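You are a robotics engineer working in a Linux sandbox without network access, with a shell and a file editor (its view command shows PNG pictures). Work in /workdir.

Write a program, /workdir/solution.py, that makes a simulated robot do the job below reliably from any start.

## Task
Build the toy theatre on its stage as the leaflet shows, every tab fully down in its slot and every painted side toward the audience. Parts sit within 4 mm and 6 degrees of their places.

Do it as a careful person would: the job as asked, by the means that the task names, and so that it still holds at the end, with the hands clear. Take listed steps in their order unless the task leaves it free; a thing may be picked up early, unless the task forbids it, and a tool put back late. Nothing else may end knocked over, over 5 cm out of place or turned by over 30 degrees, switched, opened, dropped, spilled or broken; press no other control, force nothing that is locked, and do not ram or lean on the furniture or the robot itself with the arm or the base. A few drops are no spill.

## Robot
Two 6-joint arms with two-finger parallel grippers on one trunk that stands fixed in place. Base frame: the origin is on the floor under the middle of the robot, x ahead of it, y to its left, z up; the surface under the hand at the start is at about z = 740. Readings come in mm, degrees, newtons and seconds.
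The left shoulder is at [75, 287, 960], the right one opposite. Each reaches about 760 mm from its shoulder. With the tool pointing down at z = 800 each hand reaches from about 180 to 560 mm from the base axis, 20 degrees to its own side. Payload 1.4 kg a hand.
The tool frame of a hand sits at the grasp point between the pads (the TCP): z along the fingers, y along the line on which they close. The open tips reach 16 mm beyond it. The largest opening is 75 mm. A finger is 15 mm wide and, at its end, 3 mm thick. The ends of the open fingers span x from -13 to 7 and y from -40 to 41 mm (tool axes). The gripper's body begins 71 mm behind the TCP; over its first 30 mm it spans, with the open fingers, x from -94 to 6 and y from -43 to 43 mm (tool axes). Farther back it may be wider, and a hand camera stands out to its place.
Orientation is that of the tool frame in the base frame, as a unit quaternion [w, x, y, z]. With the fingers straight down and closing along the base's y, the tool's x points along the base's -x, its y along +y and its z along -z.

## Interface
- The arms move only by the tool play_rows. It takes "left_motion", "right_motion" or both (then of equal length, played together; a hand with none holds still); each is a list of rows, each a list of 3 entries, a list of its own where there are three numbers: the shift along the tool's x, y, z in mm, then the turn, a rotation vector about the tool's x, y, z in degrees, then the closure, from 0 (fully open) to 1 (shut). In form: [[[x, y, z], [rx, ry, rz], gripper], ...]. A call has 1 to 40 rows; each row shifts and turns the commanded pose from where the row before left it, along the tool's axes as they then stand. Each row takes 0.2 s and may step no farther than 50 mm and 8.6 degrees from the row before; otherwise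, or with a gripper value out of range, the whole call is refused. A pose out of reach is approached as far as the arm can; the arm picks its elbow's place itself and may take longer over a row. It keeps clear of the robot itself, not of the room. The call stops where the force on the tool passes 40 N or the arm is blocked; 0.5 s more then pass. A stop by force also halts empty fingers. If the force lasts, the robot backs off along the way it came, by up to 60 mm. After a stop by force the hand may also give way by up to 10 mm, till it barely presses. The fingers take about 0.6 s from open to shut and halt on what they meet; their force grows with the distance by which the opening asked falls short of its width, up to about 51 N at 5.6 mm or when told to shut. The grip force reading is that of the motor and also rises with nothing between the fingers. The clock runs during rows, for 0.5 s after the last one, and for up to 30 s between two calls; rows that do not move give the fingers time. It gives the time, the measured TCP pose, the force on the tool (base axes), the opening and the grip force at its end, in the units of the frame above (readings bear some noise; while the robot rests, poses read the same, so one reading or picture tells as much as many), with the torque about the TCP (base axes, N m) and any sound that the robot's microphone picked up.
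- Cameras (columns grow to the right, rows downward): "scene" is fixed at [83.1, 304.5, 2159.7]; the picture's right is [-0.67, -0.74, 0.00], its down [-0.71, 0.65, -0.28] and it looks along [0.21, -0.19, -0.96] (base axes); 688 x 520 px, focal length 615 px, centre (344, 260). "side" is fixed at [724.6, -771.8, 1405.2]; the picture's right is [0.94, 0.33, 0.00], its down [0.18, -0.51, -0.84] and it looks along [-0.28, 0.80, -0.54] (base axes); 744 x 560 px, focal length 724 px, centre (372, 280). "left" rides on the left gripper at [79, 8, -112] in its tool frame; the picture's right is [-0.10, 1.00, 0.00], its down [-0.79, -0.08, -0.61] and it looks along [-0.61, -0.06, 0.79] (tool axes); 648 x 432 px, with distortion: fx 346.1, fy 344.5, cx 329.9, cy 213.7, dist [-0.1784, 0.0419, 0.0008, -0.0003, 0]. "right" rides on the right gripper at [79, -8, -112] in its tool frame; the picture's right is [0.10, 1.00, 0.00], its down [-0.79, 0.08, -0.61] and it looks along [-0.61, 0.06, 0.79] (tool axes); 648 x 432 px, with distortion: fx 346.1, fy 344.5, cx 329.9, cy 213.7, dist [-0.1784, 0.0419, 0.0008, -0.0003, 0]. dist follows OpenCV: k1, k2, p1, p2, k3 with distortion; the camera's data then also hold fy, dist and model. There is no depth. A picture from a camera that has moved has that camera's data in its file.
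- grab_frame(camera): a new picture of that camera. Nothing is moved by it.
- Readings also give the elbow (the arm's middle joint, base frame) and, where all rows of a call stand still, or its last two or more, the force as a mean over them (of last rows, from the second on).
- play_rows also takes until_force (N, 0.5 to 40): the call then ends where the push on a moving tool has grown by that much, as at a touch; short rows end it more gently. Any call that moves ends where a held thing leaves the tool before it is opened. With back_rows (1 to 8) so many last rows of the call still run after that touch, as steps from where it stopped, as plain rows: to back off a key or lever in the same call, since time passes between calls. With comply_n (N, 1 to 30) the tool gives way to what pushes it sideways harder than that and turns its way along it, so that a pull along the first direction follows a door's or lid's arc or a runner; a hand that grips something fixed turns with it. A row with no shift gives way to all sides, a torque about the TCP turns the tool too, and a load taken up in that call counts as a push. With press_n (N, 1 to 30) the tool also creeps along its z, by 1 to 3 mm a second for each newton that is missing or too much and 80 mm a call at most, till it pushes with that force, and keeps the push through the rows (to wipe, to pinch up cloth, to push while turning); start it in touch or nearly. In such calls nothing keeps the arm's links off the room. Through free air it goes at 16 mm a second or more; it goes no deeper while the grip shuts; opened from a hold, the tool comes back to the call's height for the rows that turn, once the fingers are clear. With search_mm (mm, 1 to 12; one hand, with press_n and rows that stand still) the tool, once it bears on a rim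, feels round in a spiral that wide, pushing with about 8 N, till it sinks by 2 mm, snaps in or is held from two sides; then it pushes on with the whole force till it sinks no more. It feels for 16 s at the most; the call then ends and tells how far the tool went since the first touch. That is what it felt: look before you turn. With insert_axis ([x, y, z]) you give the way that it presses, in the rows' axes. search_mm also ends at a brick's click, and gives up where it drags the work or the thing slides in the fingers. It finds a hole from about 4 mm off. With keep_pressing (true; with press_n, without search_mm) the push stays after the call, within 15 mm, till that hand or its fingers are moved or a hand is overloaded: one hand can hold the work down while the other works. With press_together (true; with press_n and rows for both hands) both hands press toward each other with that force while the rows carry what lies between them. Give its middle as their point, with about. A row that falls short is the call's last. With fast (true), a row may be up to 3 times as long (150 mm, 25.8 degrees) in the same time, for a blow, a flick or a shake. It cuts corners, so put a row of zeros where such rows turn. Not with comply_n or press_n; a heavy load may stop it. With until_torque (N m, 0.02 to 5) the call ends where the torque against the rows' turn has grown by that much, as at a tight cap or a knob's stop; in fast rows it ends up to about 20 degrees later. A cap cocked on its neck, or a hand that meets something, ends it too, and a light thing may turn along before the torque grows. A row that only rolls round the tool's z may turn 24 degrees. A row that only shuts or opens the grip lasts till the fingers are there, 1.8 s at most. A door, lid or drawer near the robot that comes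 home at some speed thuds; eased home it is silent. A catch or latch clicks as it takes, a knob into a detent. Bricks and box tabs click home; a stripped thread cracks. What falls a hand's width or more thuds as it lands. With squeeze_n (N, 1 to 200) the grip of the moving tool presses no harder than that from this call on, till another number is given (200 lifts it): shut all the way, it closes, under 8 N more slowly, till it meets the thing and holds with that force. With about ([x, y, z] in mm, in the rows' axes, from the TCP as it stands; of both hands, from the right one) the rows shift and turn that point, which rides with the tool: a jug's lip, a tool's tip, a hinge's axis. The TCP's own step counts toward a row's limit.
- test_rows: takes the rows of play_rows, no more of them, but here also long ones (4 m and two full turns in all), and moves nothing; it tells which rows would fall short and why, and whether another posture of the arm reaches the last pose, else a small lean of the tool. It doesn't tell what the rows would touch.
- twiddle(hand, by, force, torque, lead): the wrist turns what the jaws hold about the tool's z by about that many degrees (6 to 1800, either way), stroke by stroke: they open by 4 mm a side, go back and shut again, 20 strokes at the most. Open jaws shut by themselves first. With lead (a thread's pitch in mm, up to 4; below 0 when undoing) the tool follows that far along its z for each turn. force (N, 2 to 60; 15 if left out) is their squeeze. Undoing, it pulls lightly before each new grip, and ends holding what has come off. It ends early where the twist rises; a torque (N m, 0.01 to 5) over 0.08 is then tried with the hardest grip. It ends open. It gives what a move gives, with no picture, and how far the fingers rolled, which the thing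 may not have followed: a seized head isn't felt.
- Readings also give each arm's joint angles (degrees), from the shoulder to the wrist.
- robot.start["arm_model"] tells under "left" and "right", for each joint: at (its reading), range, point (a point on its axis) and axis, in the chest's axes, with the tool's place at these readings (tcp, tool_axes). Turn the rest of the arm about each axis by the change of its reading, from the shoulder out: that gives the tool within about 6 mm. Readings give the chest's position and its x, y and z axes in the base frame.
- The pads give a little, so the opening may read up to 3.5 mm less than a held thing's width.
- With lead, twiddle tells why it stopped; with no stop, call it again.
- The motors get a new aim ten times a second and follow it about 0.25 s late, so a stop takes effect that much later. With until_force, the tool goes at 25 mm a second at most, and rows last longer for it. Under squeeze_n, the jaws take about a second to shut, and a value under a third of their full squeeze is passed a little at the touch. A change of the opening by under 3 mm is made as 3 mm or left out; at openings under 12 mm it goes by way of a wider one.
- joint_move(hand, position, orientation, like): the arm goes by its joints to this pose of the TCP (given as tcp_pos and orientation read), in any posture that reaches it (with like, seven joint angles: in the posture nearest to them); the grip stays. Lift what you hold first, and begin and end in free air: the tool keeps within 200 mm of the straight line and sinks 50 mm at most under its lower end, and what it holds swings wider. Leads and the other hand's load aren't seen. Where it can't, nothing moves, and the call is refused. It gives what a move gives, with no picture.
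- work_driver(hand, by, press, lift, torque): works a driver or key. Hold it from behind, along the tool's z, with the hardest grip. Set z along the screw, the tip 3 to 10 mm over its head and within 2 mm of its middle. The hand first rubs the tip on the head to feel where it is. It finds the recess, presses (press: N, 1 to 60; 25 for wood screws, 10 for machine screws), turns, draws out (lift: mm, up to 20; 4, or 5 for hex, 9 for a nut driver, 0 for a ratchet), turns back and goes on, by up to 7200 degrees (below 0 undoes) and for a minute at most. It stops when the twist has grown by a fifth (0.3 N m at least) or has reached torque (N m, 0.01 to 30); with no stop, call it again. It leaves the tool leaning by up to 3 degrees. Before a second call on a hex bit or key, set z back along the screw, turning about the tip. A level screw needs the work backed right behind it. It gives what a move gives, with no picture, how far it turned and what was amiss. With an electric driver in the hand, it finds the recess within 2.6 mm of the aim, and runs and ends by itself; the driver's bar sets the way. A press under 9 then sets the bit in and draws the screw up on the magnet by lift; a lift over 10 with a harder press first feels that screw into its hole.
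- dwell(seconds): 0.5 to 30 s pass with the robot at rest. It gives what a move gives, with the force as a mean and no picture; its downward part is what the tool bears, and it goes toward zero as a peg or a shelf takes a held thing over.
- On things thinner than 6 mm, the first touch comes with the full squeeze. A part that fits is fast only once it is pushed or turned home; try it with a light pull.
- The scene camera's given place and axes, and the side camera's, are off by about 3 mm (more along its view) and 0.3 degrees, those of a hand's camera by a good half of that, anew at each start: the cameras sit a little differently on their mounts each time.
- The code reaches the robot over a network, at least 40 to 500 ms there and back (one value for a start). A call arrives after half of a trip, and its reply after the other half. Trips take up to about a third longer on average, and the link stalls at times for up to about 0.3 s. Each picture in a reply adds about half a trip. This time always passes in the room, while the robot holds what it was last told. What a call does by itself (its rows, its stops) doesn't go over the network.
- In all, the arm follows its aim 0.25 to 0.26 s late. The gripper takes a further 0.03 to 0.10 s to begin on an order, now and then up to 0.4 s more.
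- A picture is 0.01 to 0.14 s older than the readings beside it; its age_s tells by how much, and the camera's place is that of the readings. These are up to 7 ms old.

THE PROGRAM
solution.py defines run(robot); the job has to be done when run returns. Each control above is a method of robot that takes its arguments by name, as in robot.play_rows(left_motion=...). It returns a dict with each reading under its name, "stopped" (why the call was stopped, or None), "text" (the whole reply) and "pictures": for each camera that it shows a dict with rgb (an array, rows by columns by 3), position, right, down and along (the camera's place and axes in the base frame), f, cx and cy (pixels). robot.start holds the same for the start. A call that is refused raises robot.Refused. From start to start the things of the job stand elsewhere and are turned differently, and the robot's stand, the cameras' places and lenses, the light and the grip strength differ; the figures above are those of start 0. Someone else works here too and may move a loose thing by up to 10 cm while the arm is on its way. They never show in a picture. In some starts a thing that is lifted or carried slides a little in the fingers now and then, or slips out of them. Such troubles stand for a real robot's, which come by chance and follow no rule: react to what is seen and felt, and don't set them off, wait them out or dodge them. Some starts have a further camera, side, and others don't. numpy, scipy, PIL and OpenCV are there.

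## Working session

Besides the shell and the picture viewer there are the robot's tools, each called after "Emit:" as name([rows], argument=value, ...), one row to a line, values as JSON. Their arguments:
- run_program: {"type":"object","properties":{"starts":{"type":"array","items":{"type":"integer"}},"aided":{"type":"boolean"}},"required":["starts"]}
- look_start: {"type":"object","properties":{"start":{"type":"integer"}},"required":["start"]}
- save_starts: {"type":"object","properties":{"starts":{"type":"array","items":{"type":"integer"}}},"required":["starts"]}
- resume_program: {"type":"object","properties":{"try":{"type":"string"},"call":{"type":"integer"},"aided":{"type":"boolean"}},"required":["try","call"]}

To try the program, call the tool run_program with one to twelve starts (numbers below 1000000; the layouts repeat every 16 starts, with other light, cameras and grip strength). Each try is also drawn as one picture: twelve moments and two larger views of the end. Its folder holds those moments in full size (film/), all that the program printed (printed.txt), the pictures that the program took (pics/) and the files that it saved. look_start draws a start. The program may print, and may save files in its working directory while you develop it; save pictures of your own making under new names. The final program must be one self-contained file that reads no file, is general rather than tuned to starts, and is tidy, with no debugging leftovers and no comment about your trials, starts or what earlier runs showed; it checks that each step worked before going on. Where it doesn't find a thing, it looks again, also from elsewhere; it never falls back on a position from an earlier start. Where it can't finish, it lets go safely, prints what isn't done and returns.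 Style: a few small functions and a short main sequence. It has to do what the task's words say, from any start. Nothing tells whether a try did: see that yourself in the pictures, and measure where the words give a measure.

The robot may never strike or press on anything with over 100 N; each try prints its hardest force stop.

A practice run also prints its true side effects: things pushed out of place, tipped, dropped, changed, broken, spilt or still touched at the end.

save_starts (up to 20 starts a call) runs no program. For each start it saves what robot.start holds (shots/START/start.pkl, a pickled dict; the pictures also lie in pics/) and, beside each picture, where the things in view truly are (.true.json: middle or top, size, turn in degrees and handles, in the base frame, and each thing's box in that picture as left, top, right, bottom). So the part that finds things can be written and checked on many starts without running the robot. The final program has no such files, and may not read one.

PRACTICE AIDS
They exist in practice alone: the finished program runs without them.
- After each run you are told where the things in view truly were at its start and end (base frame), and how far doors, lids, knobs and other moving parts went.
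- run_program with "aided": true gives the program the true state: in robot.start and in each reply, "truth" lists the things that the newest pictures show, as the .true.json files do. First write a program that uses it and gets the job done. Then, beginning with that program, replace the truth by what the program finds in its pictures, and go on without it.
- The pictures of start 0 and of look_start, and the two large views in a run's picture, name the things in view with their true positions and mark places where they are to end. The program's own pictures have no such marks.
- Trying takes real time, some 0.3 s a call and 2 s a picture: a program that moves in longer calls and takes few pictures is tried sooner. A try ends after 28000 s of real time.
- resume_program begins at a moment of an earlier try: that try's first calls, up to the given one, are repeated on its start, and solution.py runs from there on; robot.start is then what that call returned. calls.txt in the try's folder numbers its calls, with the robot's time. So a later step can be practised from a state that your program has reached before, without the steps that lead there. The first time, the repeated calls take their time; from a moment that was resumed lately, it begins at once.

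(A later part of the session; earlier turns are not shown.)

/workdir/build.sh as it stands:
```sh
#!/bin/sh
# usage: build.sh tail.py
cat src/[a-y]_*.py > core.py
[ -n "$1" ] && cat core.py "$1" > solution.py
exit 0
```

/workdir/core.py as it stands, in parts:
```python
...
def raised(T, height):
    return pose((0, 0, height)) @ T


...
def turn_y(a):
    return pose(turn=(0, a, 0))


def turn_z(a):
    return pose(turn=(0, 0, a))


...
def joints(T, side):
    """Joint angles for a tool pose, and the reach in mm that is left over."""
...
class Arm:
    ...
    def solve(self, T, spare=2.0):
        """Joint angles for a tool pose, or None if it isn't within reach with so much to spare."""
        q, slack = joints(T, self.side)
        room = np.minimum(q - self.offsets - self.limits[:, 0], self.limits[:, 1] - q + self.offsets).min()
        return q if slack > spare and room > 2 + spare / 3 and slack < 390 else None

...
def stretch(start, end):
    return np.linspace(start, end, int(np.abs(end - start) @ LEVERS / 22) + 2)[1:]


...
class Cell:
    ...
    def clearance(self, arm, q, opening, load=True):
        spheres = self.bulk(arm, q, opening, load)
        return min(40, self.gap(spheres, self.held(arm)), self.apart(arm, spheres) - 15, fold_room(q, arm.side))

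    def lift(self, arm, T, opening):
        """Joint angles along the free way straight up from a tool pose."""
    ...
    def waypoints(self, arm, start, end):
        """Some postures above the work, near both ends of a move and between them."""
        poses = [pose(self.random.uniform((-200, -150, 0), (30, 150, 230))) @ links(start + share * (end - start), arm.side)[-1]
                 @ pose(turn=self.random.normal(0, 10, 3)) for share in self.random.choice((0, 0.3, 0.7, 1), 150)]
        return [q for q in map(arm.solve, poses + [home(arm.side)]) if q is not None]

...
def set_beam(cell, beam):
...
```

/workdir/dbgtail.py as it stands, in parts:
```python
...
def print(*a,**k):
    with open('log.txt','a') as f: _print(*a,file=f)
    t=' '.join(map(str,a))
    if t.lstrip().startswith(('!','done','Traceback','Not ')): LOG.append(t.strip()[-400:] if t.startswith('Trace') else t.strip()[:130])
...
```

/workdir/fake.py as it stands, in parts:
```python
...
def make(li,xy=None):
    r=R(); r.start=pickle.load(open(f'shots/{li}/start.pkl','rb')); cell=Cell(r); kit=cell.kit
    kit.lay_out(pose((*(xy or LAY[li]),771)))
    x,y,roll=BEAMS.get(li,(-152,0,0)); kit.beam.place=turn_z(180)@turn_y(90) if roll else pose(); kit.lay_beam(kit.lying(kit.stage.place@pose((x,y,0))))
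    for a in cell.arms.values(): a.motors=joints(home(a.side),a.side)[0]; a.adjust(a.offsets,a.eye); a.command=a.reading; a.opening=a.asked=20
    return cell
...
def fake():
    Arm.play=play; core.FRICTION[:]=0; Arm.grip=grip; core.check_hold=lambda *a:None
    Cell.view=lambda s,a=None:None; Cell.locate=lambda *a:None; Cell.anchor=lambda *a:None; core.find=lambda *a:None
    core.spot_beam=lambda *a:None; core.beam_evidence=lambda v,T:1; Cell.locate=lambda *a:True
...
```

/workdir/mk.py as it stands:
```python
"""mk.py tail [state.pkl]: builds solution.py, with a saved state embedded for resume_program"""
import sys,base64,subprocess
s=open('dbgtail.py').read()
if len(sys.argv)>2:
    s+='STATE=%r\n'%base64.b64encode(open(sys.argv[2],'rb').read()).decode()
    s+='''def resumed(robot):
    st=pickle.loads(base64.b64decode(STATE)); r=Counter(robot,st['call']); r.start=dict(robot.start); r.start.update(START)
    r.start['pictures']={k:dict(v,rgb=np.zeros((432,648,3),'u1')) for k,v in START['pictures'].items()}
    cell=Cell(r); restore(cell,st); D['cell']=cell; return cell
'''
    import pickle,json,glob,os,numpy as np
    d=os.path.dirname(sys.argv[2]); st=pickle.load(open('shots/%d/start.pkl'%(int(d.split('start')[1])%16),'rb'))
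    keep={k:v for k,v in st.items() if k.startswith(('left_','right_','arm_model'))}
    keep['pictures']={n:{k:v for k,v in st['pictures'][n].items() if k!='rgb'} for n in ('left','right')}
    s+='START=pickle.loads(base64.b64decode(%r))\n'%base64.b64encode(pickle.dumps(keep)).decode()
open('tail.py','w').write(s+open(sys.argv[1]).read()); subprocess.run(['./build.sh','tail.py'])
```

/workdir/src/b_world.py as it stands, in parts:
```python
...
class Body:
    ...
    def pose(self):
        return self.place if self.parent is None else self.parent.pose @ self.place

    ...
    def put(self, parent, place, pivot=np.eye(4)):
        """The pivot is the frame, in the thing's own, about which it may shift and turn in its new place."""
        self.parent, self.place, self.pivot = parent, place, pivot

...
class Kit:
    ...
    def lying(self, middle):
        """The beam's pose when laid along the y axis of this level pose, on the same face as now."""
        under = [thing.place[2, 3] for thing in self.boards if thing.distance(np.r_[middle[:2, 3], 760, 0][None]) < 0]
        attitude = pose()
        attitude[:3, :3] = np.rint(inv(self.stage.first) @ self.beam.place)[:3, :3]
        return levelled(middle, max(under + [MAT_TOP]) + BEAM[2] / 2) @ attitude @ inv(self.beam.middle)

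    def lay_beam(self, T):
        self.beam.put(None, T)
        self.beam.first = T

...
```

```bash
cd /workdir; cat > t43.py <<'E'
from fake import *
fake()
def setup(li,roll,yaw):
    cell=make(li); kit=cell.kit; beam=kit.beam
    for p in kit.parts.values():
        if p.name not in('beam','crest'): p.put(*p.goal)
    mid=beam.place@beam.middle; beam.place=turn_z(yaw)@turn_y(roll); kit.lay_beam(kit.lying(pose(mid[:3,3]))); return cell,beam
o=core.best_grip
def bg(cell,part,a,b,*r,**k):
    x=o(cell,part,a,b,*r,**k); print('  ',a[:3,3],b[:3,3],b[:3,0],b[:3,2],x[0],x[1] and (x[1][0].arm.name,joints(a@x[1][0].grip,x[1][0].arm.side)[0],joints(b@x[1][1].grip,x[1][0].arm.side)[0])); return x
core.best_grip=bg
for a in ((13,-90,0),(13,0,180)):
    cell,beam=setup(*a)
    try: core.set_beam(cell,beam)
    except Trouble as e: print(e)
E
python3 t43.py | sed 's/  */ /g'
```

```text
 [291. 18. 761.] [ 340. 8.49 1021.51] [0. 0.71 0.71] [-0. -0.71 0.71] 13.25080334176887 ('left', array([ 45.72, 25. , 125.5 , 22.31, 83.04, -43.84]), array([ 37.68, -8.16, 113.21, 35.99, 63.58, 51.32]))
 [ 340. 8.49 1021.51] [349. 18. 897.] [1. 0. 0.] [0. 0. 1.] inf None
 [291. 18. 761.] [ 400. 8.49 1021.51] [0. 0.71 0.71] [-0. -0.71 0.71] 13.481924026103025 ('left', array([ 45.72, 25. , 125.5 , 22.31, 83.04, -43.84]), array([ 31.31, 3.23, 101.85, 38.69, 59.69, 45.59]))
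 [ 400. 8.49 1021.51] [349. 18. 897.] [1. 0. 0.] [0. 0. 1.] inf None
 [291. 18. 761.] [ 340. -8.49 1021.51] [ 0. -0.71 0.71] [-0. 0.71 0.71] 13.27973481585108 ('right', array([ 49.96, 29.2 , 118.48, 24.64, 83.59, -39.61]), array([ 37.68, -8.16, 113.21, 35.99, 63.58, 51.32]))
 [ 340. -8.49 1021.51] [349. 18. 897.] [1. 0. 0.] [0. 0. 1.] inf None
 [291. 18. 761.] [ 400. -8.49 1021.51] [ 0. -0.71 0.71] [-0. 0.71 0.71] 13.499658263703902 ('right', array([ 49.96, 29.2 , 118.48, 24.64, 83.59, -39.61]), array([ 31.31, 3.23, 101.85, 38.69, 59.69, 45.59]))
 [ 400. -8.49 1021.51] [349. 18. 897.] [1. 0. 0.] [0. 0. 1.] inf None
the beam cannot be passed from hand to hand
 [279. 18. 749.] [349. 18. 897.] [1. 0. 0.] [0. 0. 1.] inf None
 [279. 18. 749.] [406. 312. 766.] [-1. 0. 0.] [0. 0. 1.] 10.924299310140816 ('left', array([ 53.37, 33.49, 111.04, 27.41, 84.05, -36.21]), array([ 0.1 , 29.2 , 113.14, 37.64, 80. , -89.9 ]))
 [279. 18. 749.] [406. 312. 766.] [ 1. -0. 0.] [0. 0. 1.] 12.915462117134132 ('left', array([ 53.37, 33.49, 111.04, 27.41, 84.05, -36.21]), array([ -4.07, 29.19, 113.15, 36.94, 99.97, 85.87]))
 [279. 18. 749.] [ 406. -276. 766.] [-1. 0. 0.] [0. 0. 1.] 11.1509810717966 ('right', array([ 56.48, 38.43, 102.23, 30.98, 84.5 , -33.12]), array([ 6.04, 29.3 , 112.98, 36.66, 80.06, -83.87]))
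 [279. 18. 749.] [ 406. -276. 766.] [ 1. -0. 0.] [0. 0. 1.] 13.122797635176953 ('right', array([ 56.48, 38.43, 102.23, 30.98, 84.5 , -33.12]), array([ 1.89, 29.31, 112.96, 38.07, 99.99, 91.92]))
there is no free way
```

```bash
cd /workdir; cat >> t43.py <<'E'
arm=beam.parent; spot=cell.kit.lying(cell.kit.racks[1].place@pose((0,12,0),(0,0,180))); print(arm.pose[:3,3],arm.q)
for turn in (0,180):
  spot=pose((406,312,766),(0,0,turn)); T=raised(spot,25)@inv(beam.place); print(turn,arm.solve(T))
T=raised(pose((406,312,766)),25)@inv(beam.place)
up,down=cell.lift(arm,arm.pose,22),cell.lift(arm,T,22); print([round(cell.clearance(arm,q,22)) for q in up],[round(cell.clearance(arm,q,22)) for q in down])
w=cell.waypoints(arm,up[0],down[0]); print(len(w),[round(cell.clearance(arm,q,22)) for q in w])
print([round(cell.clearance(arm,q,22)) for q in stretch(up[-1],down[-1])])
E
python3 t43.py | tail -6 | sed 's/  */ /g'
```

```text
[279. 19.85 794.75] [ 53.37 30.23 109.64 32.07 84.05 -36.21]
0 [ -4.07 25.97 111.29 42.03 99.97 85.87]
180 [ 0.1 25.97 111.28 42.73 80. -89.9 ]
[24, 33, 33, 35, 39, 40, 40, 40, 40, 40, 40, 40, 40] [25, 40, 40, 40, 40, 40, 40, 40, 40, 40, 40, 40, 40]
125 [-20, 4, 36, 40, 40, 15, -12, 12, 40, 40, -17, 40, 40, -18, 40, 33, 39, 40, 20, -19, 40, 30, -5, 35, 1, -8, 34, 40, -20, -39, 40, 40, -4, 0, 4, 1, -3, 40, -20, -34, 0, -9, 40, 40, 26, 28, -16, 38, 40, 40, 40, 7, 40, -10, -15, 34, -13, 2, -2, 38, 40, 2, 30, -1, 4, 12, 40, 8, -16, 40, 27, -14, 40, 40, 2, 40, 40, -20, -20, 33, 40, 16, 40, -16, 40, 40, -18, -2, -15, -20, -20, 24, 40, 23, 3, -33, 40, -20, -19, 40, 25, 40, 40, 40, -8, 34, 36, 40, 4, 40, 40, 13, 35, -14, 14, 19, 40, 40, 0, 40, -20, -1, 3, -27, 40]
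[40, 40, 40, 40, 40, 40, 40, 40, 40, 40, 40, 40, 40, 40, 40, 40, 40, 40, 40, 40, 40, 40, 40, 40, 40, 40, 40, 40, 40, 40, 40, 40, 40, 40, 40, 40, 40, 40]
```

```bash
cd /workdir/src; ls -la; wc -l *.py; cat build.sh mk.py tail0.py
```

```text
total 96
drwxr-xr-x  2 agent agent  4096 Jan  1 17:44 .
drwxr-xr-x 10 agent agent  4096 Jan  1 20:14 ..
-rw-r--r--  1 agent agent  1810 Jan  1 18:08 a_geo.py
-rw-r--r--  1 agent agent 12310 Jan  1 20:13 b_world.py
-rw-r--r--  1 agent agent 10958 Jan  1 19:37 c_vision.py
-rw-r--r--  1 agent agent  3912 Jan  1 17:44 d_kin.py
-rw-r--r--  1 agent agent  5992 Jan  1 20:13 e_arm.py
-rw-r--r--  1 agent agent  7161 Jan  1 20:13 f_cell.py
-rw-r--r--  1 agent agent  7163 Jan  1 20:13 g_survey.py
-rw-r--r--  1 agent agent  7143 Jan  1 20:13 h_plan.py
-rw-r--r--  1 agent agent  5808 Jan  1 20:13 i_work.py
-rw-r--r--  1 agent agent  5139 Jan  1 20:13 j_move.py
-rw-r--r--  1 agent agent  1224 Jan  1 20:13 k_main.py
   69 a_geo.py
  222 b_world.py
  198 c_vision.py
   86 d_kin.py
  118 e_arm.py
  144 f_cell.py
  151 g_survey.py
  135 h_plan.py
  146 i_work.py
  116 j_move.py
   28 k_main.py
 1413 totalcat: build.sh: No such file or directory
cat: mk.py: No such file or directory
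cat: tail0.py: No such file or directory
```

```bash
cd /workdir; ls; cat build.sh mk.py tail0.py tail1.py; cat src/a_geo.py src/b_world.py
```

```text
S.pkl
build.sh
cal13.pkl
cam13.pkl
core.py
dbg.py
dbgtail.py
e10.py
e9.py
fake.py
geo.py
kin.py
layouts.txt
ld.py
lib0.py
lib1.py
mk.py
pics
runs
shots
solution.py
src
src_ctx3
src_ctx5a
start0
t1.py
t10.py
t11.py
t12.py
t13.py
t14.py
t15.py
t16.py
t17.py
t18.py
t19.py
t2.py
t20.py
t21.py
t22.py
t23.py
t24.py
t25.py
t26.py
t27.py
t28.py
t28b.py
t29.py
t3.py
t30.py
t31.py
t4.py
t40.py
t41.py
t42.py
t43.py
t5.py
t6.py
t7.py
t8.py
t9.py
tail.py
tail0.py
tail1.py
tail2.py
tail3.py
v
views13.pkl
vis.py
zoom.py
zoom2.py
#!/bin/sh
# usage: build.sh tail.py
cat src/[a-y]_*.py > core.py
[ -n "$1" ] && cat core.py "$1" > solution.py
exit 0
"""mk.py tail [state.pkl]: builds solution.py, with a saved state embedded for resume_program"""
import sys,base64,subprocess
s=open('dbgtail.py').read()
if len(sys.argv)>2:
    s+='STATE=%r\n'%base64.b64encode(open(sys.argv[2],'rb').read()).decode()
    s+='''def resumed(robot):
    st=pickle.loads(base64.b64decode(STATE)); r=Counter(robot,st['call']); r.start=dict(robot.start); r.start.update(START)
    r.start['pictures']={k:dict(v,rgb=np.zeros((432,648,3),'u1')) for k,v in START['pictures'].items()}
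    cell=Cell(r); restore(cell,st); D['cell']=cell; return cell
'''
    import pickle,json,glob,os,numpy as np
    d=os.path.dirname(sys.argv[2]); st=pickle.load(open('shots/%d/start.pkl'%(int(d.split('start')[1])%16),'rb'))
    keep={k:v for k,v in st.items() if k.startswith(('left_','right_','arm_model'))}
    keep['pictures']={n:{k:v for k,v in st['pictures'][n].items() if k!='rgb'} for n in ('left','right')}
    s+='START=pickle.loads(base64.b64decode(%r))\n'%base64.b64encode(pickle.dumps(keep)).decode()
open('tail.py','w').write(s+open(sys.argv[1]).read()); subprocess.run(['./build.sh','tail.py'])

def main(robot):
    cell=resumed(robot)
    for step,*names in STEPS[13:]: step(cell,*[cell.kit.parts[n] for n in names])
"""Builds the toy theatre. Lengths are in mm, angles in degrees, poses are 4 x 4 matrices."""
import itertools

import cv2
import numpy as np
from numpy.linalg import inv, norm
from scipy.optimize import least_squares
from scipy.sparse.csgraph import dijkstra
from scipy.spatial.distance import cdist
from scipy.spatial.transform import Rotation


class Trouble(Exception):
    """A step did not work."""


# ---------------------------------------------------------------- geometry

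def pose(shift=(0, 0, 0), turn=(0, 0, 0)):
    T = np.eye(4)
    T[:3, :3] = cv2.Rodrigues(np.radians(np.array(turn, float)))[0]
    T[:3, 3] = shift
    return T


def twist(T):
    return np.r_[T[:3, 3], Rotation.from_matrix(T[:3, :3]).as_rotvec(degrees=True)]


def apply(T, points):
    return np.asarray(points, float) @ T[:3, :3].T + T[:3, 3]


def unit(v):
    return v / (norm(v, axis=-1, keepdims=True) + 1e-12)


def raised(T, height):
    return pose((0, 0, height)) @ T


def levelled(T, z):
    """The pose at this height, tipped till the axis of it that is nearly vertical is so."""
    tip = np.degrees(np.cross(T[:3, :3] @ np.rint(T[2, :3]), (0, 0, 1)))
    return pose((T[0, 3], T[1, 3], z), tip) @ pose(-T[:3, 3]) @ T


def pose_grid(spans, steps):
    """All poses whose six coordinates lie within +-spans, a step apart."""
    axes = [np.arange(-int(span / step), int(span / step) + 1) * step for span, step in zip(spans, steps)]
    x = np.stack(np.meshgrid(*axes), -1).reshape(-1, 6)
    grid = np.tile(np.eye(4), (len(x), 1, 1))
    grid[:, :3, :3] = Rotation.from_rotvec(x[:, 3:], degrees=True).as_matrix()
    grid[:, :3, 3] = x[:, :3]
    return grid


def turn_x(a):
    return pose(turn=(a, 0, 0))


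def turn_y(a):
    return pose(turn=(0, a, 0))


def turn_z(a):
    return pose(turn=(0, 0, a))


# ---------------------------------------------------------------- the kit
# Frames of the kit: x away from the audience, y to its left, z up. A board's origin is the middle of
# its top; a part's origin is the middle of the line where its tab begins.

STAGE_TOP, RACK_TOP, MAT_TOP = 771.0, 766.0, 749.0
TAB, PEG, CARD, MOUTH = 12.0, 9.0, 3.0, 2.5
COLUMN_TOP, BEAM = 126.0, (22.0, 264.0, 24.0)
FIELD = 170


def mirrored(outline):
    return [(-y, z) for y, z in outline[::-1]]


def symmetric(half):
    return half + mirrored([point for point in half if point[0]])


HOUSE = [(28, 0), (28, 103), (30, 103), (21, 113), (-12, 113), (-12.5, 118), (-10, 125), (-22, 125), (-20, 118),
         (-21, 113), (-30, 103), (-28, 103), (-28, 0)]
CURTAIN = [(17.5, 0), (17.5, 124), (-27.1, 124), (-24.8, 111), (-20.8, 97), (-14.8, 82), (-6.8, 66), (1.7, 48),
           (-17.5, 0)]
# name: outline (y, z) above the tab, tab length, rack, place in the rack, place on the stage, points to pinch
CARDS = {
    "bridge": (symmetric([(50, 0), (50, 35.5), (10, 53.5), (10, 65), (0, 70.3)]), 60, 1, (0, 50), (58, 0),
               [(0, 50), (25, 32), (-25, 32), (38, 22), (-38, 22)]),
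    "wave": (symmetric([(57.2, 0), (57.2, 17), (53, 20.8), (45, 20.8), (41, 17), (37, 20.8), (28.5, 20.8), (24.5, 17),
                        (20.5, 20.8), (12, 20.8), (8, 17), (4, 20.8)]), 70, 1, (-110, 42), (2, 0),
             [(y, 16) for y in (0, 16, -16, 32, -32, 48, -48)]),
    "gondola": ([(36, 0), (36, 10.5), (42, 15), (46, 23), (50, 38), (46, 28), (40, 22), (30, 19.3), (13.5, 18.3),
                 (13.5, 34), (-10, 34), (-10, 18.3), (-28, 20), (-36, 24), (-41, 31), (-43.5, 42), (-51, 42), (-51, 29),
                 (-47, 22), (-42, 14), (-36, 10.3), (-36, 0)], 50, 1, (-55, -52), (30, 0), [(2, 23), (2, 28)]),
    "harlequin": (symmetric([(14.3, 0), (14.3, 4), (8.4, 4), (8.4, 23), (14.7, 34.5), (8.6, 43), (8.5, 45.5), (5.3, 47),
                             (5.7, 54), (10.5, 54.3), (11.7, 61.5), (0, 59.7)]), 18, -1, (-55, -28), (-26, 54),
                  [(0, 44), (0, 36)]),
    "lady": (symmetric([(14.3, 0), (13.6, 12), (12, 19), (9, 25), (14.6, 33.7), (8.4, 43), (8.3, 45), (5.3, 47),
                        (5.8, 52.5), (7, 57), (5, 61.5), (0, 63)]), 18, -1, (-55, -84), (-26, 18), [(0, 44), (0, 36)]),
    "clown": (symmetric([(14.3, 0), (14.3, 4), (9, 4), (9, 23), (10.3, 24), (10.5, 27.5), (14.7, 34.5), (9.3, 42),
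                         (9, 45.5), (5.5, 47.5), (6.3, 54), (0, 69)]), 18, -1, (-55, 84), (-26, -18),
              [(0, 44), (0, 36)]),
    "doctor": (symmetric([(14.3, 0), (14.3, 4), (13, 4), (8.6, 45), (5.5, 47), (5.8, 54), (11.7, 54), (11.7, 57.5),
                          (6.3, 57.5), (6.3, 63.7)]), 18, -1, (-55, 28), (-26, -54), [(0, 44), (0, 36)]),
    "orange house": (HOUSE, 36, 1, (55, -70), (58, 84), [(0, 100), (14, 96), (-14, 96), (14, 75), (-14, 75)]),
    "pink house": (mirrored(HOUSE), 36, 1, (55, 20), (58, -84), [(0, 100), (14, 96), (-14, 96), (14, 75), (-14, 75)]),
    "backdrop": (symmetric([(108, 0), (108, 138)]), 120, 1, (110, 0), (86, 0),
                 [(y, 126) for y in range(-90, 91, 15)] + [(92, 90), (-92, 90)]),
    "left curtain": (CURTAIN, 24, -1, (110, 75), (-54, 96.6), [(-4, 108), (2, 90)]),
    "right curtain": (mirrored(CURTAIN), 24, -1, (110, -15), (-54, -96.6), [(4, 108), (-2, 90)]),
    "crest": (symmetric([(25, 0), (25, 5), (29, 9), (35.2, 16), (35.2, 38), (27, 35.5), (17, 34), (15, 45), (11, 44),
                         (5, 36), (3, 44), (0, 48)]), 36, -1, (-110, 0), (0, 0), [(0, 27), (18, 23), (-18, 23)]),
}
# name: place in the right rack, place on the stage
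COLUMNS = {"left column": ((55, -45), (-82, 116)), "right column": ((55, -92), (-82, -116))}


def prism(base, lift, smooth):
    """Faces (corners, group) of a polygon drawn out along its normal; smooth sides form one group."""
    base = np.array(base, float)
    top = base + lift
    sides = [(np.array([base[i - 1], base[i], top[i], top[i - 1]]), 2 if smooth else 2 + i) for i in range(len(base))]
    return [(base[::-1], 0), (top, 1)] + sides


def rectangle(x, y, length, width, z=0.0):
    return np.array([(x + i * length / 2, y + j * width / 2, z) for i, j in ((1, -1), (1, 1), (-1, 1), (-1, -1))])


def board(length, width, height):
    return prism(rectangle(0, 0, length, width, -height), (0, 0, height), False)


class Body:
    """A rigid thing, placed in the base frame or on its parent (a board or an arm)."""
    SLOT = 9

    def __init__(self, name, faces, place, spacing=4):
        self.name, self.place, self.parent, self.first, self.pivot, self.spacing = name, place, None, place, pose(), spacing
        self.faces, self.samples, self.slots, self.field = [], np.zeros((0, 10)), [], None
        self.add(faces)
        corners = np.vstack([face[0] for face in faces])
        self.low, self.high = corners.min(0), corners.max(0)
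        self.middle, self.seat = pose((self.low + self.high) / 2), None

    def add(self, faces):
        """Keeps the faces, and samples of their edges: point, direction, inward direction, group."""
        for corners, group in faces:
            following = np.roll(corners, -1, 0)
            normal = unit(np.cross(corners, following).sum(0))
            self.faces.append((corners, normal, group))
            for a, b in zip(corners, following):
                count, along = int(norm(b - a) / self.spacing + 0.2), unit(b - a)
                rows = [np.r_[a + (b - a) * (i + 0.5) / count, along, np.cross(normal, along), group] for i in range(count)]
                self.samples = np.vstack([self.samples] + rows)

    def cut(self, x, y, thickness, length):
        self.add([(rectangle(x, y, thickness + MOUTH, length + MOUTH, self.high[2] + 0.05), self.SLOT)])
        self.slots.append((pose((x, y, self.high[2])), thickness, length))

    @property
    def pose(self):
        return self.place if self.parent is None else self.parent.pose @ self.place

    @property
    def base(self):
        """The board under the thing, or else the thing itself."""
        return self.parent.base if isinstance(self.parent, Body) else self

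    def put(self, parent, place, pivot=np.eye(4)):
        """The pivot is the frame, in the thing's own, about which it may shift and turn in its new place."""
        self.parent, self.place, self.pivot = parent, place, pivot

    def distance(self, spheres):
        """How far the nearest of these spheres (x, y, z, radius in the base frame) is from the thing."""
        local = apply(inv(self.pose), spheres[:, :3])
        gap = np.abs(local - self.middle[:3, 3]) - (self.high - self.low) / 2
        distance = norm(np.maximum(gap, 0), axis=1) + np.minimum(gap.max(1), 0)
        if self.field is not None:
            y, z = np.clip(np.rint(local[:, 1:] + FIELD), 0, 2 * FIELD - 1).astype(int).T
            distance = np.maximum(distance, np.hypot(np.maximum(gap[:, 0], 0), self.field[z, y]))
        return (distance - spheres[:, 3]).min()


def dots(thing, T):
    """Some points on a thing's edges when it has this pose, as spheres."""
    points = apply(T, thing.samples[::len(thing.samples) // 80 + 1, :3])
    return np.c_[points, np.zeros(len(points))]


def make_card(name, outline, tab, pinches):
    outline = outline + symmetric([(-tab / 2, 0), (-tab / 2, 2 - TAB), (1.5 - tab / 2, -TAB)])
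    card = Body(name, prism([(-CARD / 2, y, z) for y, z in outline], (CARD, 0, 0), True), pose(), 2 if tab < 20 else 3)
    outside = cv2.fillPoly(np.ones((2 * FIELD, 2 * FIELD), np.uint8), [np.rint(np.array(outline) + FIELD).astype(np.int32)], 0)
    card.field = cv2.distanceTransform(outside, cv2.DIST_L2, 5)
    card.thickness, card.tab, card.depth = CARD, (CARD, tab), TAB
    card.holds = [pose((0, y, z)) for y, z in pinches]
    return card


def make_column(name):
    ring = np.array([(np.cos(a), np.sin(a), 0) for a in np.arange(16) * np.pi / 8])
    faces = []
    for radius, z, height in ((4, -TAB + 2, TAB - 2), (10.7, 0, 5), (9.1, 5, 115), (10.7, 120, 6), (3.5, COLUMN_TOP, PEG)):
        faces += [(corners, 2) for corners, _ in prism(ring * radius + (0, 0, z), (0, 0, height), True)]
    column = Body(name, faces, pose())
    column.thickness, column.tab, column.depth = 21, (8, 8), TAB
    column.holds = [pose((0, 0, 105), (0, 0, facing)) for facing in range(0, 180, 30)]
    return column


def make_beam():
    """The beam has its origin in the middle of its underside, and its pattern on the face toward -x."""
    width, length, height = BEAM
    beam = Body("beam", [(corners, 2) for corners, _ in prism(rectangle(0, 0, width, length), (0, 0, height), True)], pose())
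    beam.add([(apply(turn_y(-90), rectangle(height / 2, 0, height - 4.2, length - 4.2, width / 2 + 0.05)), Body.SLOT)])
    beam.cut(0, 0, CARD, CARDS["crest"][1])
    for y in (116, -116):
        beam.cut(0, y, 6.6, 6.6)
    beam.thickness, beam.tab, beam.depth = height, (width, 232), PEG
    beam.holds = [beam.middle @ turn_y(side) @ pose((0, y, 5)) for side in (0, 90, 180, 270) for y in (0, 30, -30)]
    return beam


STAND = [Body("shelf", board(235, 830, 40), pose((55, 0, 897))), Body("mast", board(90, 90, 700), pose((-30, 0, 1600)))]


class Kit:
    """Where all the things of the job are believed to be."""

    def __init__(self):
        self.stage = Body("stage", board(200, 270, 18.6), pose())
        self.stage.add([(rectangle(44.9, 0, 110.2, 270, 0.02), 8)])
        bordered = (self.stage.samples[:, 0] < -99.9) & (self.stage.samples[:, 9] != 1)
        self.stage.samples = self.stage.samples[~bordered]
        self.racks = {1: Body("left rack", board(256, 224, 16.6), pose()), -1: Body("right rack", board(256, 224, 16.6), pose())}
        self.boards, self.beam = [self.stage, *self.racks.values()], make_beam()
        self.parts = {"beam": self.beam}
        for name, (outline, tab, side, stock, goal, pinches) in CARDS.items():
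            self.stock(make_card(name, outline, tab, pinches), self.racks[side], stock, goal)
        for name, (stock, goal) in COLUMNS.items():
            self.stock(make_column(name), self.racks[-1], stock, goal)
        self.things = self.boards + list(self.parts.values())

    def stock(self, part, rack, stock, goal):
        self.parts[part.name] = part
        part.put(rack, pose((*stock, 0)))
        rack.cut(*stock, *part.tab)
        if part.name != "crest":
            self.stage.cut(*goal, *part.tab)
        holder = self.beam if part.name == "crest" else self.stage
        part.goal = holder, holder.slots[0 if holder is self.beam else -1][0]

    def goal(self, part):
        """The holder and the place on it where a part belongs; the beam's follows the columns' pegs."""
        if part is not self.beam:
            return part.goal
        left, right = [apply(self.parts[name].place, (0, 0, COLUMN_TOP / 2)) for name in COLUMNS]
        turn = np.degrees(np.arctan2(right[0] - left[0], left[1] - right[1]))
        return self.stage, pose((*(left + right)[:2] / 2, COLUMN_TOP), (0, 0, turn))

    def lying(self, middle):
        """The beam's pose when laid along the y axis of this level pose, on the same face as now."""
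        under = [thing.place[2, 3] for thing in self.boards if thing.distance(np.r_[middle[:2, 3], 760, 0][None]) < 0]
        attitude = pose()
        attitude[:3, :3] = np.rint(inv(self.stage.first) @ self.beam.place)[:3, :3]
        return levelled(middle, max(under + [MAT_TOP]) + BEAM[2] / 2) @ attitude @ inv(self.beam.middle)

    def lay_beam(self, T):
        self.beam.put(None, T)
        self.beam.first = T

    def lay_out(self, stage_pose):
        """Places the stage, and the racks and the beam where they usually lie beside it."""
        self.stage.place, self.beam.place = stage_pose, stage_pose @ pose((-150, 0, MAT_TOP - STAGE_TOP))
        for side, rack in self.racks.items():
            rack.place = stage_pose @ pose((-25, 282 * side, RACK_TOP - STAGE_TOP))
        for thing in self.boards + [self.beam]:
            thing.first = thing.place
        self.table = Body("table", board(1000, 1600, 40), stage_pose @ pose((270, 0, MAT_TOP - STAGE_TOP)))
        leaflet = Body("leaflet", board(40, 900, 280), stage_pose @ pose((170, 0, -40), (0, 25, 0)) @ pose((0, 0, 320)))
        self.room = [self.table, leaflet, *STAND]
```

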